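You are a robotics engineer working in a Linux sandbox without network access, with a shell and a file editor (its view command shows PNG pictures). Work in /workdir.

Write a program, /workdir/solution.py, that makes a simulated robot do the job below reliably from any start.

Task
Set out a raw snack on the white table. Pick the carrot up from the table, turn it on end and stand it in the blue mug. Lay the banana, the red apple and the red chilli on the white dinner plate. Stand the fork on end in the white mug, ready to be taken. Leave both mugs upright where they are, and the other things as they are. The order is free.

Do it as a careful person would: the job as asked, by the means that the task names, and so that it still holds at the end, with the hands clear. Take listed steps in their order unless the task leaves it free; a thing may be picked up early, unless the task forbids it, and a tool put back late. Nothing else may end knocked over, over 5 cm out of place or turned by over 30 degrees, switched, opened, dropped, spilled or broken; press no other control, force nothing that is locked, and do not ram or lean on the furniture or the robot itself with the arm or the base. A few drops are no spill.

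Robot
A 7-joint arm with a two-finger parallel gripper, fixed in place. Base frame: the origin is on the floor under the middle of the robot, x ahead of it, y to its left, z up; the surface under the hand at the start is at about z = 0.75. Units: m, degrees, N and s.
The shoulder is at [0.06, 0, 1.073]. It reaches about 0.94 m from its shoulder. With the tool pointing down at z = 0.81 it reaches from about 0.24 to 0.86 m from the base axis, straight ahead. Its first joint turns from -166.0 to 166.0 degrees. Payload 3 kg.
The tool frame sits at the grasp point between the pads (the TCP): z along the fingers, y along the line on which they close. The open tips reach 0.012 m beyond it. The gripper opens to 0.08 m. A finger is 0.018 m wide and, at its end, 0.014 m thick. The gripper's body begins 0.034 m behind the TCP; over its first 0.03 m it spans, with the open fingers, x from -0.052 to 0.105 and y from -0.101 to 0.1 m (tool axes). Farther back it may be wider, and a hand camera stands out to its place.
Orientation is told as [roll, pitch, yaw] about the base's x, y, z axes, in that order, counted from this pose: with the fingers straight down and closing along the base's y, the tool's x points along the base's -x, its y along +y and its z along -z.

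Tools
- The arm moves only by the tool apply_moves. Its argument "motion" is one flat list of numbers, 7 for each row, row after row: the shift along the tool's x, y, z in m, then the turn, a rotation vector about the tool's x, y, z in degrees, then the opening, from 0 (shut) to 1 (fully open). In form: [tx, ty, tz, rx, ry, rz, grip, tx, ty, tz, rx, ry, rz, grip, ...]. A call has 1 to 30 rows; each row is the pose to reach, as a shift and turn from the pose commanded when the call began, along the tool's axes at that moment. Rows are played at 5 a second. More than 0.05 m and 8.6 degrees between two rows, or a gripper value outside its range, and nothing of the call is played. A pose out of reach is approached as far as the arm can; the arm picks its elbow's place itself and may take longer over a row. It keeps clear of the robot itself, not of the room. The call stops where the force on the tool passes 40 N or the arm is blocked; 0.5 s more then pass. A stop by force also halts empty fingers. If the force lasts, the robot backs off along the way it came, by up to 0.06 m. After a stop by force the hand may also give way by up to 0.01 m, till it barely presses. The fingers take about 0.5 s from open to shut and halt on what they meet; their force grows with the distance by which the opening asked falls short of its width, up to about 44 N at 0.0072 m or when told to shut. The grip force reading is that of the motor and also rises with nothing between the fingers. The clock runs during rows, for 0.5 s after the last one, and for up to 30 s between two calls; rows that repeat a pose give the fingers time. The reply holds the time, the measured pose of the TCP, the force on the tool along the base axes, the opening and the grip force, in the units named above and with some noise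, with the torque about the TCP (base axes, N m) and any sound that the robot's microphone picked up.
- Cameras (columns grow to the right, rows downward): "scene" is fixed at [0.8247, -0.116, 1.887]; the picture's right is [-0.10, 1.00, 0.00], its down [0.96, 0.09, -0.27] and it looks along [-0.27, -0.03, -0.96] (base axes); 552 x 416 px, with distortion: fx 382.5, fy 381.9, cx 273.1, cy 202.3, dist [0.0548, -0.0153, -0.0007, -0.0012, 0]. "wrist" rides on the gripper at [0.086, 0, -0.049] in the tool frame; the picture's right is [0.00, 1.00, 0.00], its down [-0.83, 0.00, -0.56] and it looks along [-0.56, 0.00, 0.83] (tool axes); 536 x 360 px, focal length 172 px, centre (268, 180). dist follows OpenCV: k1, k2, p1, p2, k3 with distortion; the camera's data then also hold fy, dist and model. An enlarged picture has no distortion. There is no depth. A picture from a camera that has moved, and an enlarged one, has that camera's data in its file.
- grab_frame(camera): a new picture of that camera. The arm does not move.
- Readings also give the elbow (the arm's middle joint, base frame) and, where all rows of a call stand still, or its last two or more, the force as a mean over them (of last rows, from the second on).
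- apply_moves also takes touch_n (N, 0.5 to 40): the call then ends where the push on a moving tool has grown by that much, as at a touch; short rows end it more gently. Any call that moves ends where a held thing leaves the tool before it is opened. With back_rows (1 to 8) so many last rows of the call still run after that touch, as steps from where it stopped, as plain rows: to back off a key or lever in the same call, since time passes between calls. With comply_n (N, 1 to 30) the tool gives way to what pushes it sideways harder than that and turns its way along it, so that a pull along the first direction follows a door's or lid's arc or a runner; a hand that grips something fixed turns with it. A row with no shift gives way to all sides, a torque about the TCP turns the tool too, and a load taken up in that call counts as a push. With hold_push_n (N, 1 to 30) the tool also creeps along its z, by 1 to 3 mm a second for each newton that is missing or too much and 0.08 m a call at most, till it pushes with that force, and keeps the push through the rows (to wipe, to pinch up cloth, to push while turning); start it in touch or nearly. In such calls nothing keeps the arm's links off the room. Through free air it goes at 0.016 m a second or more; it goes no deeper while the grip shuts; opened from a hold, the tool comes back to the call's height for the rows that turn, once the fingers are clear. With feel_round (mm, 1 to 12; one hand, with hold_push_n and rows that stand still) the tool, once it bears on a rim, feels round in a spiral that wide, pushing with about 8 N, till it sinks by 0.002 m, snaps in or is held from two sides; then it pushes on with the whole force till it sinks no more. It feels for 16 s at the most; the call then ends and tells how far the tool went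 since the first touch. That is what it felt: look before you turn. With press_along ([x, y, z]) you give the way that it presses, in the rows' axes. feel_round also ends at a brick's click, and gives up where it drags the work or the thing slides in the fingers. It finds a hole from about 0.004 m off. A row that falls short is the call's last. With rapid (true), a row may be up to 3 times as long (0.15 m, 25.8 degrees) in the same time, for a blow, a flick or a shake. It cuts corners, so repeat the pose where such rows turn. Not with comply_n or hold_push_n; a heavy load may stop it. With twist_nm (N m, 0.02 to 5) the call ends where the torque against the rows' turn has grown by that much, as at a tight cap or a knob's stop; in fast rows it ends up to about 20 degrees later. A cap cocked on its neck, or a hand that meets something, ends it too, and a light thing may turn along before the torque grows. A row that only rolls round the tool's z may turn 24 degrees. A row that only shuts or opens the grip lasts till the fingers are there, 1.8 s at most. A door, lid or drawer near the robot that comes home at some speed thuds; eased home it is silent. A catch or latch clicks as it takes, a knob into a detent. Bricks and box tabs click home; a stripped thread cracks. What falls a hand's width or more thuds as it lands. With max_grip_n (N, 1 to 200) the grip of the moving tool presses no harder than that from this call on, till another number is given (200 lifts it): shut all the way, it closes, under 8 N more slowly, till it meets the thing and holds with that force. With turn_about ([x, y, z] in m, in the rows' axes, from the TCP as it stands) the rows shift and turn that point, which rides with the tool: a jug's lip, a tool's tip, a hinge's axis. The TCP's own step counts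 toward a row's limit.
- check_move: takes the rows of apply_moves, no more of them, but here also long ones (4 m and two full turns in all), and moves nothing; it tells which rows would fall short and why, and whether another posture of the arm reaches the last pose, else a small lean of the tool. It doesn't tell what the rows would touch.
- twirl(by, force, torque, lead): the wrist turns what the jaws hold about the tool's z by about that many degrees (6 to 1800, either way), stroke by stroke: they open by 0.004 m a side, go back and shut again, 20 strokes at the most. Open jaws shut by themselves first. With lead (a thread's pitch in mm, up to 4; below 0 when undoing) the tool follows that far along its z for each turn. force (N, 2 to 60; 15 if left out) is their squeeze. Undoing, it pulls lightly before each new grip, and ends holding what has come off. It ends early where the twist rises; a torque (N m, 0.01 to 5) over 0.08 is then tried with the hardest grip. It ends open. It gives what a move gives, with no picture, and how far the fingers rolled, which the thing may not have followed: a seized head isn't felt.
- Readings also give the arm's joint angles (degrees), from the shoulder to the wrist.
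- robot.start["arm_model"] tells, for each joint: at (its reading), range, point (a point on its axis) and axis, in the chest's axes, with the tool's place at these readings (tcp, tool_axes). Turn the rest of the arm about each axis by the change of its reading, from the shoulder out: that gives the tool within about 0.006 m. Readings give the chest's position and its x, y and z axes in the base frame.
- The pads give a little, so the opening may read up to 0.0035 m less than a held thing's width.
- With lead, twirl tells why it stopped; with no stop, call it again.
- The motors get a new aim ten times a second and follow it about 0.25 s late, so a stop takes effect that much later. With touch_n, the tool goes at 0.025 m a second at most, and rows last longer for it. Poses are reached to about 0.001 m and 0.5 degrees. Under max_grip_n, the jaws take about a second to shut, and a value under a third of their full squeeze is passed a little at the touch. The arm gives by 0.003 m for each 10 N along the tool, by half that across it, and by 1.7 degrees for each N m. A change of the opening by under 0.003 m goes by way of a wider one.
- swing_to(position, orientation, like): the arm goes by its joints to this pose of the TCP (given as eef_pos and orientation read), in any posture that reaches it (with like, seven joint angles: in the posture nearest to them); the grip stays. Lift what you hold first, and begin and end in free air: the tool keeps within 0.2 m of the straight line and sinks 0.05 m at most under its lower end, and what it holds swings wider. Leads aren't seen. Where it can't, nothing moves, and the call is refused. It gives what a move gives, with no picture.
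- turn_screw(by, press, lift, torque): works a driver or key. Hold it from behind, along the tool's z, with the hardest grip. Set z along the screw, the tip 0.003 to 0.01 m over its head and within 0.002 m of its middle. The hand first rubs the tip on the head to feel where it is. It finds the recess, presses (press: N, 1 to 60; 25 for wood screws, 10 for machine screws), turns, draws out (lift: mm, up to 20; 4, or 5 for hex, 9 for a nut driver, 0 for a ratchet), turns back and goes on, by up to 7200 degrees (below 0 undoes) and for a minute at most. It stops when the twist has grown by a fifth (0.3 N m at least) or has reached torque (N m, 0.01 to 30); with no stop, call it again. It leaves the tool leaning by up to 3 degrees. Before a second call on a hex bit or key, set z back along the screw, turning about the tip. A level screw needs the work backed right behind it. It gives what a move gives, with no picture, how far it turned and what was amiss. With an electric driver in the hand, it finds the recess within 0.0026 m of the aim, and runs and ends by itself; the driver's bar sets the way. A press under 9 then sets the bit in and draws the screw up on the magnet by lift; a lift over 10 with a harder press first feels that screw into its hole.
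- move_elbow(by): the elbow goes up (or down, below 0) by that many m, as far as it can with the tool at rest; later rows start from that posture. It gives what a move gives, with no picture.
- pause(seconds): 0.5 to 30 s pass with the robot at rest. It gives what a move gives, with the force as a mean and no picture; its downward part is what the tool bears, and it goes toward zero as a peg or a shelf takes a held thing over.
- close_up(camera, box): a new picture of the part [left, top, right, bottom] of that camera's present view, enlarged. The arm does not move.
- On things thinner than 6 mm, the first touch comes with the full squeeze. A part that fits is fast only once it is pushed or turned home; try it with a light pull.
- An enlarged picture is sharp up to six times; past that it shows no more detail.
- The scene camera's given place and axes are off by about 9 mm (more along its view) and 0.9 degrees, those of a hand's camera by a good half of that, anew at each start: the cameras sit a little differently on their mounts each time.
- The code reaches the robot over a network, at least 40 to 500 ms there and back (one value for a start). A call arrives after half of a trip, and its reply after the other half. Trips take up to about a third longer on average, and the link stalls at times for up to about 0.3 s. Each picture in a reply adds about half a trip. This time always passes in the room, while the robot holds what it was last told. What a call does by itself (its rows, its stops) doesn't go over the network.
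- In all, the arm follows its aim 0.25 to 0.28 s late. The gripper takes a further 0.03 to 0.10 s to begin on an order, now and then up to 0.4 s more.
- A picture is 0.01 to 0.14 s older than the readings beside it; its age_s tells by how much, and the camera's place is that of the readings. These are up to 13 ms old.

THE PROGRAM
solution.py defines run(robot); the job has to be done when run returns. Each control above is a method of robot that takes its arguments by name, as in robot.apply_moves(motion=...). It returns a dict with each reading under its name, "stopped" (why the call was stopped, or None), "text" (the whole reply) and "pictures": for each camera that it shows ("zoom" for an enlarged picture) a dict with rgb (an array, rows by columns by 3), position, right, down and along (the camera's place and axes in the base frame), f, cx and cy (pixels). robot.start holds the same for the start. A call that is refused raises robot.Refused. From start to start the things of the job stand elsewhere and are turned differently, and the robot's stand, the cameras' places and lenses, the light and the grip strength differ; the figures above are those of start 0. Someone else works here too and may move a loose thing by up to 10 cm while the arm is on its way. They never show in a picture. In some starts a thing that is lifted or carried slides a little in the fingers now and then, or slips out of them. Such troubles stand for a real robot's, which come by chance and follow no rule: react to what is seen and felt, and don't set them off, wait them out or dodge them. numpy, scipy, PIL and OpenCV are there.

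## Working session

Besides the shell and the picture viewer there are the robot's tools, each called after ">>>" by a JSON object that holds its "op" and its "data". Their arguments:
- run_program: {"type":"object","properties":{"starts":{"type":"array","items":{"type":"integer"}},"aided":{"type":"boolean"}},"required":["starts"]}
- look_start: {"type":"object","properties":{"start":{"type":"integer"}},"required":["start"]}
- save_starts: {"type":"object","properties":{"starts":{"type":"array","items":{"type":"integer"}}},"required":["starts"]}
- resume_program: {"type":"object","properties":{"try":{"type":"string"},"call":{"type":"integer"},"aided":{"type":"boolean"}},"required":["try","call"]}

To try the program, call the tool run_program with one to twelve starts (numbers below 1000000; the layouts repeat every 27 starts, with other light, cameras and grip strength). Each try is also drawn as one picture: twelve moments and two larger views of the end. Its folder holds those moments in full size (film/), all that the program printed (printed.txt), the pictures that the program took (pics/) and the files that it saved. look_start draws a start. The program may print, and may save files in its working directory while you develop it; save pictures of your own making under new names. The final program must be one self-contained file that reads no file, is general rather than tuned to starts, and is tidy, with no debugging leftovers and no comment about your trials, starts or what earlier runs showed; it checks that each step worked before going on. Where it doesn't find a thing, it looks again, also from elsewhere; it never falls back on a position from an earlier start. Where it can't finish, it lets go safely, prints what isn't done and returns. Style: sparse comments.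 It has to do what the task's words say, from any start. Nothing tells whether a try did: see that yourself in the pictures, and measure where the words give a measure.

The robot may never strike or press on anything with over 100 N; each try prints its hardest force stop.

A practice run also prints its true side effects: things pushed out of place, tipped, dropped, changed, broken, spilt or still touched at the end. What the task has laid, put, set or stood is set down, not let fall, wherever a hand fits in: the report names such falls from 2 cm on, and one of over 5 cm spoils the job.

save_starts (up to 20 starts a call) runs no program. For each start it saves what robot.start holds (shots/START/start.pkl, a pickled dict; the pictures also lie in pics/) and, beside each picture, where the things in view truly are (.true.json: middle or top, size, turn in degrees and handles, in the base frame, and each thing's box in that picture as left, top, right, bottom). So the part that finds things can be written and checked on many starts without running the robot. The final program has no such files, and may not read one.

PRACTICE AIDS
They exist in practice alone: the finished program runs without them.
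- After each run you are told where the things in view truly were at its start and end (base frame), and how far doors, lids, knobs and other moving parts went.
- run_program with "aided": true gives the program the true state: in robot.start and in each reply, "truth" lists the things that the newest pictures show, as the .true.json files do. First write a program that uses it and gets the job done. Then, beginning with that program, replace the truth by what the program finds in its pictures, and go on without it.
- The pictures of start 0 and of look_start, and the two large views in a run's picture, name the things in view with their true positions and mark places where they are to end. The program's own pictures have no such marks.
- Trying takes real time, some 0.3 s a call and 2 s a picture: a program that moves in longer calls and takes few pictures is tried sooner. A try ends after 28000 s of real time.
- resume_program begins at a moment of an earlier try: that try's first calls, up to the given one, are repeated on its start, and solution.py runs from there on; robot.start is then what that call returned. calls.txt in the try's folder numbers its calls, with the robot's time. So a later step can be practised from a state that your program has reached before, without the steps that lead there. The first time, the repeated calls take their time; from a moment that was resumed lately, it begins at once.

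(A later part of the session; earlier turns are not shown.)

```bash
cd /workdir && ls dev && wc -l dev/p*.py && cat dev/build.sh && cat dev/p3_find.py
```

```text
build.sh
common.py
debug.py
exp_lie.py
fp.py
hooks.py
hooks_full.py
lg.py
lie_cases.pkl
montage.py
offs.pkl
old_p3.txt
p1_kin.py
p2_view.py
p3_find.py
p4_arm.py
p5_plan.py
p6_job.py
probe.py
rp.py
show.py
sm.py
solution_015.py
t_cal.py
t_calfind.py
t_clut.py
t_col.py
t_crop.py
t_f2.py
t_f3.py
t_f4.py
t_f5.py
t_far.py
t_find.py
t_hand.py
t_kin.py
t_lie.py
t_lie2.py
t_lie3.py
t_lie4.py
t_lie5.py
t_mount.py
t_mug.py
t_p20.py
t_pad.py
t_piv.py
t_piv2.py
t_plan.py
t_pole.py
t_side.py
t_slid.py
t_st.py
t_x.py
x2.py
x3.py
xlib.py
  145 dev/p1_kin.py
  172 dev/p2_view.py
  437 dev/p3_find.py
  183 dev/p4_arm.py
  186 dev/p5_plan.py
  389 dev/p6_job.py
    2 dev/probe.py
 1514 total
#!/bin/bash
cd /workdir
if [ "$1" = final ]; then cat dev/p[1-6]_*.py > solution.py
else (cat dev/p[1-6]_*.py; echo; echo "_HOOKS = r'''"; cat dev/hooks.py; echo "'''"; cat dev/debug.py) > solution.py; fi
python3 -c "import ast;ast.parse(open('/workdir/solution.py').read())"; wc -l solution.py


# ---------------------------------------------------------------- finding things

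MUG_RADIUS, MUG_BORE, MUG_HEIGHT, MUG_FLOOR = 0.039, 0.034, 0.095, 0.010
PLATE_RADIUS = 0.134
PLATE_PROFILE = ([0.068, 0.084, 0.099, 0.114, 0.134], [0.0065, 0.0155, 0.0215, 0.0235, 0.025])
APPLE_RADIUS, APPLE_HEIGHT = 0.0375, 0.066
BOWL, CUP = (0.0855, 0.07), (0.04, 0.105)  # rim radius and height
FORK_LENGTH, FORK_GAUGE = 0.195, 0.0025
# Stations from the tines' points to the handle's end: distance, half width, and sag below the line between both ends.
STATIONS, HALF, SAG = np.array([[0.0, 0.012, 0.027, 0.037, 0.057, 0.077, 0.097, 0.127, 0.157, FORK_LENGTH],
                                [0.011, 0.0115, 0.012, 0.0125, 0.012, 0.005, 0.0035, 0.0043, 0.0053, 0.005],
                                [0.0, 0.009, 0.0155, 0.0146, 0.0057, 0.0, 0.0, 0.0013, 0.0025, 0.0]])
# Ways for the fork to rest: its middle line's offset and height, and how far it spreads sideways and upward.
Lie = namedtuple("Lie", "offset height wide tall")
FLAT = Lie(0 * SAG, 0.021 - 0.092 * STATIONS - SAG, HALF, 0 * HALF)
ON_EDGE = [Lie(way * SAG, 0.014 - 0.046 * STATIONS, np.full_like(HALF, FORK_GAUGE / 2), HALF) for way in (1, -1)]
# Hue range in degrees and least saturation.
TINTS = {"warm": (-25, 26, 0.33), "yellow": (48, 70, 0.26), "brown": (26, 70, 0.15), "blue": (-155, -120, 0.22)}
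# Tint, hue range, length range and range of the greatest radius.
PRODUCE = {"banana": ("yellow", (50, 66), (0.12, 0.24), (0.012, 0.026)),
           "carrot": ("warm", (10.5, 23), (0.125, 0.2), (0.011, 0.022)),
           "chilli": ("warm", (-15, 10), (0.055, 0.13), (0.005, 0.014))}


class Thing:
    """A loose thing as a chain of balls."""

    def __init__(self, name, spine, radii, lie=None):
        self.name, self.spine, self.radii, self.lie = name, np.array(spine, float), np.array(radii, float), lie
        self.centre = np.average(self.spine, 0, self.radii ** 2)
        self.along = np.linalg.norm(self.spine - self.spine[0], axis=1)
        self.thickness = np.minimum(self.radii, 0.002) if lie is FLAT else self.radii

    def width(self, s):
        """What the jaws span at these distances from its first end."""
        return 2 * (np.interp(s, STATIONS, self.lie.wide) if self.lie else np.interp(s, self.along, self.radii))

    def posts(self):
        """Upright, rounded cylinders that enclose it: x, y, core radius, core top, rounding."""
        return np.column_stack([self.spine[:, :2], self.radii - self.thickness, self.spine[:, 2], self.thickness])

    def shifted(self, shift):
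        return Thing(self.name, self.spine + shift, self.radii, self.lie)

    def reversed(self):
        return Thing(self.name, self.spine[::-1], self.radii[::-1])


class Mug:
    def __init__(self, name, xy, handle):
        self.name, self.centre, self.handle = name, at_height(xy, TABLE + MUG_HEIGHT), handle

    def posts(self):
        grip = [[*(self.centre + self.handle * r)[:2], 0.006, TABLE + top, 0.005]
                for r, top in ((0.047, 0.085), (0.058, 0.083), (0.069, 0.075))]
        return np.array([[*self.centre[:2], MUG_RADIUS, self.centre[2], 0.001]] + grip)


class Plate:
    name = "plate"

    def __init__(self, xy):
        self.centre = at_height(xy, TABLE + PLATE_PROFILE[1][-1])

    def posts(self):
        return np.zeros((0, 5))

    def floor(self, points):
        """Height of the plate, or of the table beside it, under these points."""
        return TABLE + np.interp(apart(points, self.centre), *PLATE_PROFILE, right=0.0)


def tinted(view, tint):
    hue, saturation, value = cv2.split(cv2.cvtColor(blur(view.rgb, 0.6), cv2.COLOR_RGB2HSV))
    if tint == "dark":
        return np.float32(value < 0.45)
    low, high, least = TINTS[tint]
    return np.float32((wrap(hue) > low) & (wrap(hue) < high) & (saturation > least) & (value > 0.2))


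def components(mask, least):
    labels, _ = ndimage.label(mask)
    return [labels == k + 1 for k in np.flatnonzero(np.bincount(labels.ravel())[1:] >= least)]


def summit(score, cell):
    """A peak's place between the cells."""
    i, j = np.clip(cell, 1, len(score) - 2)
    lines = score[i - 1:i + 2, j], score[i, j - 1:j + 2]
    return np.array([i, j]) + [np.clip((a - c) / (2 * (a - 2 * b + c) - 1e-9), -1, 1) for a, b, c in lines]


def greyness(rgb):
    """Brightness of what has no colour, and 0 elsewhere."""
    return np.where(np.ptp(rgb, axis=2) < 0.2, rgb.mean(2), 0).astype(np.float32)


def crispness(rgb):
    """Near 1 at sharp edges and fine marks, near 0 on plain ground and in soft shadows."""
    grey = rgb.mean(2)
    slope = np.linalg.norm(gradient(blur(grey, 0.6) - blur(grey, 2.0)), axis=-1)
    return blur(slope / (slope + 0.02), 0.7)


def fork_points(lie, places, angles, s, lines):
    """Points along a fork, for each middle and heading; a line runs at a share of the half width and a gap beyond."""
    offset, height, wide, tall = (np.interp(s, STATIONS, row) for row in lie)
    share, gap = np.array(lines).T[..., None]
    across = offset + share * wide + gap + 0.4 * tall * np.sign(gap)
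    local = np.stack(np.broadcast_arrays(s - FORK_LENGTH / 2, across), 1)
    spots = places[:, None, None] + np.moveaxis(turn(UP, angles)[:, None, :2, :2] @ local, 2, -1)
    return at_height(spots, TABLE + height + share * tall * (gap == 0))


def fork_edges(read, lie, places, angles):
    """How well the fork's outline runs along sharp edges, with none just beside it or past its ends."""
    s = np.arange(-0.0145, 0.21, 0.003)
    values, _ = read(fork_points(lie, places, angles, s, [(-0.85, 0), (0.85, 0), (-1, -0.0035), (1, 0.0035)]))
    return ((values[:, :2] - values[:, 2:]).sum(1) * np.where((s > 0) & (s < FORK_LENGTH), 1, -2)).mean(1)


def fork_fit(read, lie, places, angles, spacing=0.004):
    """How well the head and the handle stand out from plain flanks, and end where they should."""
    s = np.arange(-0.018, 0.214, spacing)
    lines = [(-0.7, 0), (0, 0), (0.7, 0), (-1, -0.003), (1, 0.003), (-1, -0.01), (1, 0.01)]
    values, seen = read(fork_points(lie, places, angles, s, lines))
    inside, near, far, seen = values[:, :3], values[:, 3:5], values[:, 5:], seen.all(1, keepdims=True)

    def mean(terms, part=True):
        """Mean over the seen stations of a part; a part that is mostly unseen counts for less."""
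        return (terms * seen * part).sum(2) / np.maximum((seen * part).sum(2), 0.7 * np.sum(part & np.isfinite(s)))

    contrast = np.minimum(np.abs(inside[:, :, None] - far[:, None]).min(2) / 0.14, 1)
    contrast *= np.clip((inside.min(1, keepdims=True) - 0.1) / 0.2, 0, 1)
    head = mean(contrast, (s > 0) & (s < 0.062)).min(1)
    handle = mean(contrast, (s > 0.075) & (s < FORK_LENGTH)).mean(1)
    beyond = mean(contrast, (s < 0) | (s > FORK_LENGTH)).mean(1)
    rough = mean(np.minimum(np.abs(near - far) / 0.3, 1)).mean(1)
    dim = np.maximum(mean(0.72 - far).mean(1), 0)
    return 0.6 * np.minimum(head, handle) + 0.4 * np.maximum(head, handle) - 0.4 * beyond - 0.7 * rough - 2 * dim


def overlap(view, marks, spine, radii, counted=True):
    """How well a chain of balls covers the marked pixels of a view and no others, from 0 to 1."""
    cover = view.cover(spine[:, None] + radii[:, None, None] * SPHERE)
    return np.count_nonzero(cover & marks & counted) / max(np.count_nonzero((cover | marks) & counted), 1)


def lies_there(view, thing):
    """Whether a close view, which may show only a part of a long thing, fits it better than if it had slid along."""
    shifts, axis = np.arange(-0.1, 0.101, 0.005), unit(at_height(thing.spine[-1] - thing.spine[0], 0))
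    if thing.name == "fork":
        along, across, swing = combinations(shifts, np.linspace(-0.004, 0.004, 9), np.linspace(-3, 3, 7))
        places = (thing.spine[0] + thing.spine[-1]) / 2 + np.outer(along, axis) + np.outer(across, np.cross(UP, axis))
        marks = crispness(view.rgb) * view.usable
        scores = fork_edges(partial(view.read, marks), thing.lie, places[:, :2], heading(axis) + swing)
        scores = scores.reshape(len(shifts), -1).max(1)
    else:
        marks, sideways = tinted(view, PRODUCE[thing.name][0]) > 0, np.outer([-0.005, 0, 0.005], np.cross(UP, axis))
        scores = np.array([max(overlap(view, marks, thing.spine + shift * axis + side, thing.radii, view.usable > 0)
                               for side in sideways) for shift in shifts])
    return scores[np.abs(shifts) < 0.011].max() > max(scores.max() - 0.12, 0.25)


def slip_in_hand(view, load):
    """How a held carrot has swung round the closing line and slid: a turn and a shift in the tool frame, or None."""
    p, R = view.tool()
    labels, _ = ndimage.label(tinted(view, "warm"))
    marks = (labels > 0) & np.isin(labels, labels[view.cover(p + 0.008 * SPHERE[None])])
    axis = unit(load[-1, :3] - load[0, :3])

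    def motion(swing, along, deeper):
        return turn(Y, swing), turn(Y, swing) @ axis * along + deeper * UP

    def fit(slip):
        swing, shift = motion(*slip)
        spine = p + (load[:, :3] @ swing.T + shift) @ R.T
        return overlap(view, marks, spine, load[:, 3]) - np.abs(slip) @ [0.0005, 1, 2]

    slip = max(np.column_stack(combinations(np.arange(-60.0, 61, 6), np.arange(-0.04, 0.041, 0.01), [0.0])), key=fit)
    steps = np.column_stack(combinations([-4, 0, 4], [-0.005, 0, 0.005], [-0.004, 0, 0.004]))
    for size in (1, 0.5, 0.5):
        slip = max(slip + size * steps, key=fit)
    return motion(*slip) if fit(slip) > max(fit(np.zeros(3)) + 0.05, 0.6) else None


class Sight:
    """What one or more views show of a square of the table."""

    def __init__(self, views, centre, wide=False):
        self.views, self.wide, self.masks = views, wide, {}
        self.grid = Grid(centre, 0.7, 0.002) if wide else Grid(centre, 0.27, 0.0015)

    def layers(self, z, tint=None):
        if tint and tint not in self.masks:
            self.masks[tint] = [tinted(v, tint) for v in self.views]
        images = self.masks[tint] if tint else [None] * len(self.views)
        flats, seen = zip(*[v.flat(self.grid, z, i) for v, i in zip(self.views, images)])
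        return np.array(flats), np.array(seen)

    def share(self, z, tint):
        flats, seen = self.layers(z, tint)
        return (flats * seen).sum(0) / np.maximum(seen.sum(0), 1)

    def merged(self, z):
        flats, seen = self.layers(z)
        return (flats * seen[..., None]).sum(0) / np.maximum(seen.sum(0), 1)[..., None]

    def find(self, name):
        if name in PRODUCE:
            return self.produce(name)
        if name.endswith("mug"):
            return self.mug(name)
        return {"plate": self.plate, "apple": self.apple, "fork": self.fork}[name]()

    def hue(self, mask, z):
        flats, seen = self.layers(z)
        colour = np.median(flats[seen & mask], 0)
        return wrap(cv2.cvtColor(colour[None, None], cv2.COLOR_RGB2HSV)[0, 0, 0])

    def whole(self, mask, z):
        """Whether a patch lies in full view, not cut off by the edge of what is seen."""
        seen = np.pad(self.layers(z, "warm")[1].any(0)[1:-1, 1:-1], 1)
        return seen[grow(mask, 2)].all()

    def balls(self, z):
        warm = ndimage.binary_fill_holes(self.share(z, "warm") > 0.5)
        return cv2.morphologyEx(warm.astype(np.uint8), cv2.MORPH_OPEN, disc(0.024 / self.grid.step)) > 0

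    def apple(self):
        z = TABLE + APPLE_HEIGHT / 2 + 0.003
        for patch in components(self.balls(z), np.pi * (0.028 / self.grid.step) ** 2):
            radius = self.grid.step * np.sqrt(patch.sum() / np.pi)
            if radius < 0.048 and self.hue(patch, z) < 13 and self.whole(patch, z):
                xy = self.grid.xy(np.argwhere(patch).mean(0))
                return Thing("apple", [at_height(xy, TABLE + APPLE_HEIGHT / 2)], [APPLE_RADIUS])
        return None

    def produce(self, name):
        """The banana, carrot or chilli, its spine running from the thicker end to the thinner."""
        tint, hues, lengths, radii = PRODUCE[name]
        z, step = TABLE + np.mean(radii) - 0.001, self.grid.step
        mask = self.share(z, tint) > 0.5
        if tint == "warm":
            mask &= ~grow(self.balls(z), 0.002 / step)
        mask = ndimage.binary_fill_holes(ndimage.binary_closing(mask, disc(0.002 / step)))
        for patch in sorted(components(mask, 4e-4 / step ** 2), key=np.sum, reverse=True):
            points, depth = self.grid.xy(np.argwhere(patch)), ndimage.distance_transform_edt(patch) * step
            along = points @ np.linalg.eigh(np.cov(points.T))[1][:, 1]
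            if not (lengths[0] < np.ptp(along) < lengths[1] and radii[0] < depth.max() < radii[1]
                    and hues[0] < self.hue(patch, z) < hues[1] and self.whole(patch, z)):
                continue
            along = along if np.median(along) < (along.max() + along.min()) / 2 else -along
            stations = np.linspace(along.min() + 0.003, along.max() - 0.003, int(np.ptp(along) / 0.008))
            spine = np.array([points[np.abs(along - s) < 0.004].mean(0) for s in stations])
            thick = np.maximum(ndimage.map_coordinates(depth, self.grid.cells(spine).T, order=1), 0.003)
            spine, thick = np.vstack([spine, spine[-1] + 0.006 * unit(spine[-1] - spine[-3])]), np.append(thick, 0.002)
            return Thing(name, at_height(spine, TABLE + thick), thick)
        return None

    def edge_field(self, z):
        """Direction of the edges at a height, as doubled angles, whatever their contrast."""
        flats, seen = self.layers(z)
        fields = []
        for flat, inside in zip(flats, seen):
            gx, gy = np.moveaxis(gradient(blur(flat, 0.0011 / self.grid.step)), -1, 0) * 0.001 / self.grid.step
            strength = (gx * gx + gy * gy).sum(2) + 3 * 0.004 ** 2
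            fields.append(np.array([(gx * gx - gy * gy).sum(2), 2 * (gx * gy).sum(2)]) / strength * ~grow(~inside, 2))
        return np.float32(np.sum(fields, 0) / max(seen.sum(0).max(), 1))

    def rings(self, field, radius, width):
        """Places where the edges run round a circle of this radius, best first, with their scores."""
        ring = Grid([0, 0], self.grid.step * int((radius + 3 * width) / self.grid.step), self.grid.step).all()
        weight = np.exp(-0.5 * ((np.linalg.norm(ring, axis=-1) - radius) / width) ** 2)
        angle = 2 * np.radians(heading(ring))
        score = sum(cv2.filter2D(f, -1, np.float32(k * weight / weight.sum()), borderType=cv2.BORDER_CONSTANT)
                    for f, k in zip(field, (np.cos(angle), np.sin(angle))))
        peaks = np.argwhere((score == ndimage.maximum_filter(score, int(0.05 / self.grid.step))) & (score > 0.1))
        return sorted(((score[tuple(c)], self.grid.xy(summit(score, c))) for c in peaks), key=lambda s: -s[0])

    def plate(self):
        rings = self.rings(self.edge_field(TABLE + PLATE_PROFILE[1][-1]), PLATE_RADIUS, 0.002)
        return Plate(rings[0][1]) if rings and rings[0][0] > 0.25 else None

    def around(self, image, xy, *radii):
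        return self.grid.read(image, xy + np.multiply.outer(radii, turn(UP, np.arange(0.0, 360, 6))[:, :2, 0]))

    def hollows(self, radius, z):
        """Middles of bright rims of this size that run round a plain, darker hollow."""
        flat = self.merged(z)
        for score, xy in self.rings(self.edge_field(z), radius, 0.0022)[:12]:
            rim = self.around(flat, xy, radius - 0.001, radius, radius + 0.001).min(2).max(0)
            inner = self.around(flat, xy, radius - 0.0055, radius - 0.0045).mean((0, 2))
            red, green, blue = np.moveaxis(self.around(flat, xy, 0.01, 0.02, 0.03), -1, 0)
            plain = np.mean((np.abs(green - blue) < 0.1) & (np.abs(red - green) < 0.2))
            if score > 0.45 and np.median(rim) > 0.62 and np.median(rim - inner) > 0.05 and plain > 0.45:
                yield xy

    def mugs(self):
        return self.hollows(MUG_RADIUS - 0.0025, TABLE + MUG_HEIGHT)

    def mug(self, name):
        z = TABLE + MUG_HEIGHT - 0.006
        blue = self.share(z, "blue")
        for xy in self.mugs():
            handle = self.handle(xy)
            wall = self.around(blue, xy, 0.039, 0.041, 0.043, 0.045)
            grip = self.grid.read(blue, xy + np.outer([0.048, 0.054, 0.06, 0.066], handle[:2])).mean()
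            if wall.mean() < 0.7 and name == ("blue mug" if grip > 0.45 or wall.max(0).mean() > 0.08 else "white mug"):
                return Mug(name, xy, handle)
        return None

    def handle(self, xy):
        """The way that a mug's handle points: two parallel edges running outward."""
        angles = np.arange(0.0, 360, 3)
        out, side = combinations(np.arange(0.046, 0.068, 0.002), [-0.007, -0.006, 0.006, 0.007])
        spots = xy + (turn(UP, angles)[:, :2, :2] @ np.array([out, side])).transpose(0, 2, 1)
        cos, sin = (self.grid.read(f, spots).mean(1) for f in self.edge_field(TABLE + 0.08))
        score = -cos * np.cos(np.radians(2 * angles)) - sin * np.sin(np.radians(2 * angles))
        return turn(UP, angles[ndimage.uniform_filter1d(score, 3, mode="wrap").argmax()])[:, 0]

    def fork(self):
        """The fork as it lies flat or, where that fits poorly, as it may have fallen on its edge."""
        fits = self.forks(FLAT)
        if not self.wide and all(score < 0.9 for score, _ in fits):
            fits += [(score - 0.08, fork) for lie in ON_EDGE for score, fork in self.forks(lie)]
        score, fork = max(fits, key=lambda fit: fit[0], default=(0, None))
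        return fork if score > (0.5 if self.wide else 0.76) else None

    def forks(self, lie):
        """Likely forks with their scores: a rough search on the level plane, then a close fit in each view."""
        step, stride = self.grid.step, int(round(0.003 / self.grid.step))
        rough = blur(np.pad(greyness(self.merged(TABLE + 0.009))[1:-1, 1:-1], 1), 0.0016 / step)
        around = cv2.morphologyEx(rough, cv2.MORPH_CLOSE, disc(0.012 / step))
        likely = (around - rough > 0.05) & (around > 0.65) & (rough > 0.25)
        places = self.grid.xy(np.argwhere(likely[::stride, ::stride]) * stride)
        if not len(places):
            return []

        def on_plane(points):
            return self.grid.read(rough, points), self.grid.read(rough, points) > 0

        scores = np.array([fork_fit(on_plane, lie, places, np.full(1, a), 0.0116) for a in np.arange(0.0, 360, 4)])
        left, fits = scores.max(0), []
        while len(fits) < 5 and left.max() > scores.max() - 0.15:
            k = left.argmax()
            left[apart(places, places[k]) < 0.02] = -np.inf
            fits.append(self.fork_near(lie, places[k], 4.0 * scores[:, k].argmax()))
        return fits

    def fork_near(self, lie, xy, angle):
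        """The fork that fits best near a middle and a heading, with its score."""
        steps = combinations(np.linspace(-0.016, 0.016, 9), np.linspace(-0.004, 0.004, 5), np.linspace(-2.5, 2.5, 5))

        def climb(fit, images, xy, angle):
            readers = [partial(view.read, image) for view, image in zip(self.views, images)]
            for size in (1, 0.5, 0.25):
                along, across, swing = size * np.array(steps)
                tried = xy + np.column_stack([along, across]) @ turn(UP, angle)[:2, :2].T
                fits = [fit(read, lie, tried, angle + swing) for read in readers]
                score = np.mean(sorted(fits, key=np.max)[len(fits) // 4:], 0)
                xy, angle = tried[score.argmax()], angle + swing[score.argmax()]
            return score.max(), xy, angle

        score, xy, angle = climb(fork_fit, [blur(greyness(view.rgb), 0.6) for view in self.views], xy, angle)
        crisp = [crispness(view.rgb) for view in self.views]
        edges, xy, angle = climb(fork_edges, crisp, xy, angle)
        s = np.linspace(0, FORK_LENGTH, 27)
        lines = fork_points(lie, xy[None], np.array([angle]), s, [(0, 0), (-0.7, 0), (0.7, 0)])[0]
        marks = np.array([view.read(image, lines)[0] for view, image in zip(self.views, crisp)])
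        tines = marks[:, :, 1:6].mean(2).min(1).mean()
        faintest = ndimage.uniform_filter1d(marks[:, 0, 1:-1].mean(0), 3).min()
        plain = 0 if self.wide else max(0.35 - (tines if lie is FLAT else faintest), 0)
        coloured = np.mean([view.read(np.ptp(view.rgb, axis=2), lines[0])[0] > 0.25 for view in self.views])
        fork = Thing("fork", lines[0], np.interp(s, STATIONS, HALF), lie)
        return score + edges - 2 * plain - 2 * max(coloured - 0.05, 0), fork

    def standing(self, name, mug):
        """Whether the carrot's colour or the fork's bright tines show deep in a mug."""
        out, bearing = combinations(np.arange(0.002, 0.019, 0.002), np.arange(0.0, 360, 10))
        points = at_height(mug.centre + out[:, None] * turn(UP, bearing)[:, :, 0], TABLE + MUG_FLOOR + 0.01)
        shares = []
        for view in self.views:
            streaks = cv2.morphologyEx(blur(view.rgb.mean(2), 0.6), cv2.MORPH_TOPHAT, disc(4))
            marks = tinted(view, "warm") if name == "carrot" else np.minimum(streaks / 0.1, 1)
            shares.append(np.average(view.read(marks, points)[0], weights=out))
        return np.mean(shares) > 0.33

    def bare(self, points):
        """Whether plain, white table shows round these points."""
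        flat = self.merged(TABLE)
        marked = (flat.min(2) < 0.68) | (np.ptp(flat, axis=2) > 0.15)
        return self.grid.read(~grow(marked, 0.02 / self.grid.step), points)

    def clutter(self):
        """Posts for the bowl, the paper cup and whatever is coloured."""
        posts = [[*xy, CUP[0] + 0.002, TABLE + CUP[1], 0.003] for xy in self.hollows(CUP[0], TABLE + CUP[1])]
        dark = self.share(TABLE + BOWL[1], "dark")
        for score, xy in self.rings(self.edge_field(TABLE + BOWL[1] - 0.002), BOWL[0], 0.002)[:1]:
            if score > 0.3 and self.around(dark, xy, 0.06, 0.07, 0.08).mean() > 0.5:
                posts.append([*xy, BOWL[0] - 0.002, TABLE + BOWL[1] - 0.002, 0.003])
        for tint in ("brown", "warm", "blue"):
            posts += self.lumps(tint)
        return np.array(posts).reshape(-1, 5)

    def lumps(self, tint):
        """Posts for patches of a tint; each one is widest at the level where the views agree on its outline."""
        levels, step, posts = np.arange(0.002, 0.06, 0.003), self.grid.step, []
        layers = [self.layers(TABLE + z, tint) for z in levels]
        votes = np.array([((flats > 0.5) & seen).sum(0) for flats, seen in layers])
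        voters = np.array([seen.sum(0) for _, seen in layers])
        solid, claimed = (votes == voters) & (votes > 0), (votes > 0) & (voters > 1)
        core = cv2.morphologyEx(np.uint8((solid & claimed).any(0)), cv2.MORPH_OPEN, disc(0.005 / step))
        for patch in components(core, 3e-4 / step ** 2):
            near = grow(patch, 0.01 / step)
            k = np.argmax((solid & claimed)[:, near].sum(1) / np.maximum(claimed[:, near].sum(1), 1))
            labels, _ = ndimage.label(solid[k])
            outline = ndimage.binary_fill_holes(grow(np.isin(labels, labels[patch & solid[k]]), 0.003 / step))
            depth = ndimage.distance_transform_edt(outline) * step
            dome, left = min(levels[k] + 0.005, depth.max()), depth.copy()
            while left.max() > max(0.004, 0.5 * depth.max()):
                cell = np.unravel_index(left.argmax(), left.shape)
                rounding = min(dome, depth[cell])
                posts.append([*self.grid.xy(cell), depth[cell] - rounding, TABLE + levels[k] + 0.003, rounding])
                cv2.circle(left, cell[::-1], int(depth[cell] / step * 0.7), 0, -1)
        return posts


def stands_there(view, goal):
    """Whether a view shows the rim of the plate or of a mug at its known place."""
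    sight = Sight([view], goal.centre)
    radius = MUG_RADIUS - 0.0025 if isinstance(goal, Mug) else PLATE_RADIUS
    rings = sight.rings(sight.edge_field(goal.centre[2]), radius, 0.0025)
    near = [(score, xy) for score, xy in rings if apart(xy, goal.centre) < 0.07]
    return bool(near) and apart(near[0][1], goal.centre) < 0.01 and near[0][0] > 0.6 * rings[0][0]
```

```bash
cd /workdir && cat dev/p6_job.py
```

```text
# ---------------------------------------------------------------- the job

GOALS = {"banana": "plate", "chilli": "plate", "apple": "plate", "carrot": "blue mug", "fork": "white mug"}
NAMES = ["plate", "blue mug", "white mug", *GOALS]
SQUEEZE = {"banana": 25, "chilli": 20, "apple": 30, "carrot": 40, "fork": 40}
# Wide views: the camera's place (outward, to the left, over the table), the hand's turn and its tilt.
SURVEY = np.array([[0, 0, 0.38, 0, 34], [0.06, 0.05, 0.38, -60, 34], [-0.06, 0.05, 0.42, -60, 4],
                   [0.05, -0.07, 0.38, 60, 4], [-0.05, -0.05, 0.42, 60, 34]])
SCAN_BOX, SCAN_HEIGHT = [89, 0, 447, 240], 0.39
SCAN_TILT = 23.0  # from the tool's z to the middle of the scan box
SCAN_STEPS = 0.06 * turn(UP, np.array([90.0, 210, 330]))[:, :, 0]
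STANDING_TOP = {"blue mug": 0.18, "white mug": 0.205}
AWKWARD = 20  # a way into a mug that costs more is tried only after the thing has been laid more handily
TRIES = 6


def load_of(thing, grasp):
    """A held thing's balls in the tool frame."""
    return np.column_stack([(thing.spine - grasp.p) @ grasp.squared, thing.radii])


class Table:
    """What is known of the things on the table."""

    def __init__(self):
        self.known, self.last_seen, self.clutter = {}, {}, {}
        self.standing = set()  # mugs in which something stands

    def floor(self, points):
        return self.known["plate"].floor(points) if "plate" in self.known else np.full(points.shape[:-1], TABLE)

    def tall_posts(self):
        posts = [[*self.known[mug].centre[:2], 0.075, TABLE + STANDING_TOP[mug], 0] for mug in self.standing]
        return np.array(posts).reshape(-1, 5)

    def ceiling(self, balls):
        """How high the underside of each ball has to stay while the arm travels."""
        level = np.full(balls.shape[:-1], CLEAR)
        for x, y, core, top, _ in self.tall_posts():
            level = np.where(apart(balls, [x, y]) < balls[..., 3] + core + 0.03, np.maximum(level, top + 0.025), level)
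        return level

    def posts(self, near, without):
        things = [thing.posts() for name, thing in self.known.items() if name != without]
        return np.vstack([self.clutter[near], self.tall_posts(), *things])

    def in_place(self, name):
        if GOALS[name] != "plate":
            return GOALS[name] in self.standing
        if name not in self.known or "plate" not in self.known:
            return False
        thing, middle = self.known[name], self.known["plate"].centre
        return apart(thing.centre, middle) < 0.085 and apart(thing.spine, middle).max() < PLATE_RADIUS

    def record(self, thing):
        self.known[thing.name], self.last_seen[thing.name] = thing, thing.centre

    def spot(self, sight, name):
        """Find a thing in a sight, and note it."""
        found = sight.find(name)
        if name in self.standing and any(apart(xy, self.known[name].centre) < 0.01 for xy in sight.mugs()):
            found = self.known[name]  # what stands in it may hide its colour and its handle
        if isinstance(found, Thing):
            found = found.shifted((np.median(self.floor(found.spine)) - TABLE) * UP)
        if found:
            self.record(found)
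        return found

    def study(self, sight, name):
        """Take in a scan that was aimed at one thing, with what is in it and round it; that thing, or None."""
        found = self.spot(sight, name)
        if found is None:
            return None
        for other in NAMES:
            old = self.known.get(other)
            if GOALS.get(other) == name == "plate":
                if not self.spot(sight, other) and self.in_place(other):
                    del self.known[other]
            elif GOALS.get(other) == name:
                self.standing.discard(name)
                if sight.standing(other, found):
                    self.standing.add(name)
            elif old and other not in (name, "fork") and apart(old.centre, found.centre) < 0.2:
                new = self.spot(sight, other)
                if new and other not in GOALS and apart(new.centre, old.centre) < 0.012:
                    self.record(old)
        clutter, own = sight.clutter(), np.vstack([thing.posts() for thing in self.known.values()])
        self.clutter[name] = clutter[~(apart(clutter[:, None], own[None]) < own[:, 2] + own[:, 4] + 0.006).any(1)]
        return found


class Job:
    def __init__(self, robot):
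        self.robot, self.table = robot, Table()
        self.arm = Arm(robot, self.table.ceiling)
        self.planner = Planner(self.arm.model, self.table.floor)
        scene = robot.start["pictures"]["scene"]
        position, along = np.array(scene["position"]), np.array(scene["along"])
        self.middle = position + along * (TABLE - position[2]) / along[2]
        self.sight = self.just_scanned = self.doubted = None
        self.fallen, self.laid_aside = set(), Counter()

    def survey(self):
        """Take wide views of the table, calibrate the hand camera with them, and note what they show."""
        arm, facing = self.arm, turn(UP, heading(self.middle))
        for out, twist in ((0.55, 90), (0.5, 60), (0.48, 30)):
            centre, views = facing @ [out, 0, TABLE], []
            R = facing @ turn(UP, twist + SURVEY[:, 3]) @ TOOL_DOWN @ turn(Y, SURVEY[:, 4])
            p = centre + SURVEY[:, :3] @ facing.T - R @ CAMERA_PLACE
            for pose in zip(p, R, arm.model.inverse(p, R)[0]):
                with suppress(Trouble):
                    arm.travel(*pose)
                    views.append(arm.look())
            offset = mount_offset(views, centre) if len(views) > 3 else None
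            if offset is not None:
                break
        else:
            raise Trouble("the hand camera could not be calibrated")
        arm.camera_offset = offset
        for view in views:
            view.correct(offset)
        sight = Sight(views, self.middle, wide=True)
        for name in NAMES:
            self.table.spot(sight, name)

    def scan(self, xy):
        """Three views from above a place, with the hand turned the easiest way; None if the arm cannot get there."""
        arm = self.arm
        yaw, lean = combinations(np.arange(0.0, 360, 30), [0.0, 12, 24, 36])
        leaning = turn(np.cross(at_height(xy - arm.model.shoulder, 0), UP), lean)
        R = leaning @ turn(UP, yaw) @ TOOL_DOWN @ turn(Y, SCAN_TILT)
        gaze = R @ turn(Y, -SCAN_TILT)[:, 2]
        p = at_height(xy, TABLE) + gaze * SCAN_HEIGHT / gaze[:, 2:] - R @ CAMERA_PLACE
        if len(arm.load):
            p += 0.14 * unit(at_height(R[:, :, 1], 0))  # to see past the load
        q, strain = map(np.array, zip(*[arm.model.inverse(p + step, R) for step in SCAN_STEPS]))
        cost = lean / 8 + strain.mean(0) + np.abs(q[0] - arm.q).max(1) / 100 + np.ptp(q, axis=0).max(1) / 50
        k, views = cost.argmin(), []
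        try:
            arm.travel(p[k] + SCAN_STEPS[0], R[k], q[0, k])
        except Trouble:
            arm.check_load()
            return None
        for step in SCAN_STEPS:
            if views:
                arm.line(p[k] + step)
            views.append(arm.look(SCAN_BOX))
        return Sight(views, xy)

    def scene(self, side):
        """The scene camera's view with the arm out of the way."""
        R = turn(UP, np.array([np.clip(heading(self.middle) + 85 * side, -100, 100)]))
        p, R = R @ [0.42, 0, TABLE + 0.38], R @ TOOL_DOWN
        with suppress(Trouble):
            self.arm.travel(p[0], R[0], self.arm.model.inverse(p, R)[0][0])
        height, width = self.robot.start["pictures"]["scene"]["rgb"].shape[:2]
        picture = self.robot.close_up(camera="scene", box=[0, 0, width, height])["pictures"]["zoom"]
        return Sight([View(picture)], self.middle, wide=True)

    def guesses(self, name):
        """Places to look for a thing, the likeliest first."""
        last = self.table.last_seen.get(name)
        if last is not None:
            yield last
        for side in (-1, 1) if heading(self.middle) > 0 else (1, -1):
            thing = self.scene(side).find(name)
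            if thing:
                yield thing.centre
        out, bearing = combinations([0.42, 0.72], heading(self.middle) + np.array([-48, -24, 0, 24, 48]))
        places = out[:, None] * turn(UP, bearing)[:, :, 0]
        yield from places[np.argsort(apart(places, self.middle if last is None else last))]

    def locate(self, name):
        """Find a thing in a scan from right above it."""
        if self.just_scanned == name:
            return self.table.known[name]
        self.just_scanned = None
        for xy in self.guesses(name):
            for _ in range(3):
                self.sight = self.scan(xy)
                found = self.sight and self.table.study(self.sight, name)
                if not found:
                    break
                if apart(found.centre, xy) < 0.07:
                    self.just_scanned = name
                    return found
                xy = found.centre
        raise Trouble(f"the {name} is nowhere to be seen")

    def ending(self, thing, grasps, goal):
        """The best of some grasps, with the hand's pose for setting the thing down at its goal, or else nearby."""
        posts = self.table.posts(goal.name if goal else thing.name, thing.name)
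        if goal is None:
            spots = self.planner.spots_on_table(thing, self.sight, posts)
        elif goal.name == "plate":
            spare_middle = thing.name != "apple" and not self.table.in_place("apple")
            spots = self.planner.spots_on_plate(thing, goal, posts, spare_middle)
        else:
            spots = self.planner.spots_in_mug(thing, goal)
        return self.planner.pair(thing, grasps, spots, posts)

    def plan(self, thing, goal):
        """The cheapest move of a thing; its goal is None where it had better be laid more handily first."""
        def move(thing, goal, extra=0.0):
            grasps = self.planner.grasps(thing, isinstance(goal, Mug), self.table.posts(thing.name, thing.name))
            end = self.ending(thing, grasps, goal)
            return [Move(end.cost + extra, thing, grasps[end.grasp], goal, end)] if end else []

        moves = move(thing, goal)
        if thing.name == "carrot":
            moves += move(thing.reversed(), goal, AWKWARD)  # on its tip it leans more
        if isinstance(goal, Mug) and all(m.cost > AWKWARD for m in moves):
            moves += move(thing, None, AWKWARD / 2 * (1 + self.laid_aside[thing.name]))
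        if not moves:
            raise Trouble("no way was found to move it")
        return min(moves, key=lambda m: m.cost)

    def drift(self, thing, grasp):
        """How far the thing lies to the side of the planned grasp, as the hand sees it; None if it has moved."""
        sight, axis = Sight([self.arm.look()], thing.centre), unit(thing.spine[-1] - thing.spine[0])
        if thing.name == "fork":
            score, seen = sight.fork_near(thing.lie, (thing.spine[0] + thing.spine[-1])[:2] / 2, heading(axis))
            seen = seen if score > 0.6 else None
        else:
            seen = sight.find(thing.name)
        if seen is None or apart(seen.centre, thing.centre) > 0.03:
            return None
        if np.linalg.norm(np.cross(unit(seen.spine[-1] - seen.spine[0]), axis)) > 0.2:
            return None
        side = unit(at_height(grasp.R[:, 1], 0))
        shift = (seen.centre - thing.centre) @ side
        return side * shift if abs(shift) < 0.008 else None

    def doubt(self, thing):
        """Break off for a fresh scan, unless such a scan has already shown the thing at this same place."""
        before, self.doubted = self.doubted, thing.centre
        if before is None or apart(before, thing.centre) > 0.005:
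            raise Trouble("it is not seen where it was")

    def pick(self, thing, grasp):
        arm, name = self.arm, thing.name
        arm.travel(grasp.p + HOVER * UP, grasp.R, grasp.q)
        shift = self.drift(thing, grasp)
        if shift is None:
            self.doubt(thing)
        p = grasp.p + shift if name == "apple" and shift is not None else grasp.p
        arm.grip(grasp.opening)
        arm.follow(p + np.outer([HOVER - 0.02, 0], UP), np.array([grasp.R] * 2), 0.01, touch_n=4)
        if not arm.stopped and 0.0015 < np.linalg.norm(arm.p - p) < 0.008:
            arm.line(arm.aim[0] + p - arm.p, touch_n=4)
        if np.linalg.norm(arm.p - p) > 0.004:
            self.planner.failures.append((grasp.p, grasp.R))
            raise Trouble("the hand met something on its way down")
        if name != "apple" and not lies_there(arm.look(), thing):
            self.doubt(thing)
        arm.grip(0, max_grip_n=SQUEEZE[name])
        if not 0.6 * grasp.width < arm.width < 1.3 * grasp.width + 0.004:
            raise Trouble("the fingers did not get hold of it")
        arm.load = load_of(thing, grasp)
        del self.table.known[name]
        arm.line(p + HOVER * UP, 0.02)
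        arm.check_load()

    def look_ahead(self, goal, end):
        """A view of the plate or mug, from close to it and from where the load does not hide it."""
        arm, p, q = self.arm, end.p + HOVER * UP, end.q
        if isinstance(goal, Mug):
            side, back = unit(at_height(end.R[:, 1], 0)), -unit(at_height(end.R[:, 2], 0))
            ps = p + np.array([[0.12, 0.09], [-0.12, 0.09], [0.16, 0.0], [-0.16, 0.0]]) @ [side, back]
            qs, ok = arm.model.refine(ps, np.array([end.R] * 4), np.array([q] * 4))
            k = np.argmin(np.where(ok, arm.model.strain(qs), 99) + [0, 0, 1, 1] + apart(ps, arm.p))
            p, q = ps[k], qs[k]
        arm.travel(p, end.R, q)
        return arm.look()

    def carry(self, move):
        """Bring the load over its goal, wherever that now is and however it now sits; the pose for setting it down."""
        (_, thing, grasp, goal, end), arm = move, self.arm
        for _ in range(3 if goal else 0):
            view, before = self.look_ahead(goal, end), goal
            slip = slip_in_hand(view, arm.load) if thing.name == "carrot" else None
            if slip:
                squared = grasp.squared @ slip[0].T
                grasp = Options(**{**vars(grasp), "p": grasp.p - squared @ slip[1], "squared": squared})
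                arm.load = load_of(thing, grasp)
            if not stands_there(view, goal):
                goal, self.just_scanned = self.locate(goal.name), None
            if slip or goal is not before:
                end = self.ending(thing, grasp[None], goal)
                if end is None or end.cost > move.end.cost + AWKWARD:
                    raise Trouble("it cannot be set down with this hold")
            if apart(before.centre, goal.centre) < 0.005:
                break
        arm.travel(end.p + HOVER * UP, end.R, end.q)
        return end

    def lower(self, p, slack):
        """Go down to a pose, and up to `slack` lower, until the load bears; tells how far above it the hand stopped."""
        arm = self.arm
        arm.line(p + 0.025 * UP, 0.01, touch_n=2.5)
        if not arm.stopped:
            arm.line(p - slack * UP, 0.002, touch_n=1.5)
        if arm.p[2] > p[2] + 0.01:
            arm.check_load()
        return arm.p[2] - p[2]

    def lay(self, thing, end):
        arm = self.arm
        tips = placed(fingers(arm.width + 0.016), end.p, end.R)
        if self.lower(end.p, min(0.012, (tips[:, 2] - self.table.floor(tips)).min() - 0.001)) > 0.02:
            raise Trouble("it met something on its way down")
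        self.table.record(Thing(thing.name, placed(arm.load, arm.p, arm.R)[:, :3], thing.radii, thing.lie))
        self.fallen.discard(thing.name)
        arm.release()

    def stand(self, thing, mug, end):
        if self.lower(end.p, 0.012) > 0.025:
            raise Trouble("it met something on its way into the mug")
        self.table.standing.add(mug.name)
        self.table.last_seen[thing.name] = self.arm.p
        self.arm.release()

    def bring(self, thing, goal):
        self.just_scanned = None
        move = self.plan(thing, goal)
        self.laid_aside[thing.name] += move.goal is None
        try:
            self.pick(move.thing, move.grasp)
            end = self.carry(move)
            if isinstance(move.goal, Mug):
                self.stand(move.thing, goal, end)
            else:
                self.lay(move.thing, end)
        except (Trouble, self.robot.Refused) as trouble:
            print(f"{thing.name}: {trouble}")
            self.let_go(move.thing, move.grasp)

    def let_go(self, thing, grasp):
        """After trouble: lay a held thing back where it came from, and clear the table with an open hand."""
        arm = self.arm
        try:
            if arm.holding():
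                arm.line(arm.cleared(arm.p, arm.R), 0.02)
                arm.travel(grasp.p + HOVER * UP, grasp.R, grasp.q)
                self.lay(thing, grasp)
                return
        except (Trouble, self.robot.Refused) as trouble:
            print(f"{thing.name}: {trouble}")
        if len(arm.load):
            self.fallen.add(thing.name)
            self.table.last_seen[thing.name] = placed(arm.load, arm.p, arm.R)[:, :3].mean(0)
        arm.release()

    def done(self, name):
        """Whether a thing is in its place; what fell on the plate is to be laid there anew."""
        return self.table.in_place(name) and not (GOALS[name] == "plate" and name in self.fallen)

    def settle(self, name):
        """Bring a thing to its place, until a scan shows it there."""
        for tries_left in range(TRIES, -1, -1):
            goal = self.locate(GOALS[name])
            thing = None if self.done(name) else self.locate(name)
            if self.done(name):
                return
            if tries_left:
                self.bring(thing, goal)
        raise Trouble(f"the {name} could not be brought to the {GOALS[name]}")

    def attempt(self, step, *args):
        try:
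            step(*args)
        except (Trouble, self.robot.Refused) as trouble:
            print(f"Put off: {trouble}")
            return False
        return True

    def run(self):
        self.attempt(self.survey)
        for mug in ("white mug", "blue mug"):
            self.attempt(self.locate, mug)
        for _ in range(2):  # the second round checks all again, and makes up for what is amiss
            left = [name for name in GOALS if not self.attempt(self.settle, name)]
        print("Not done: " + ", ".join(left) if left else "The snack is set out.")


def run(robot):
    Job(robot).run()
```

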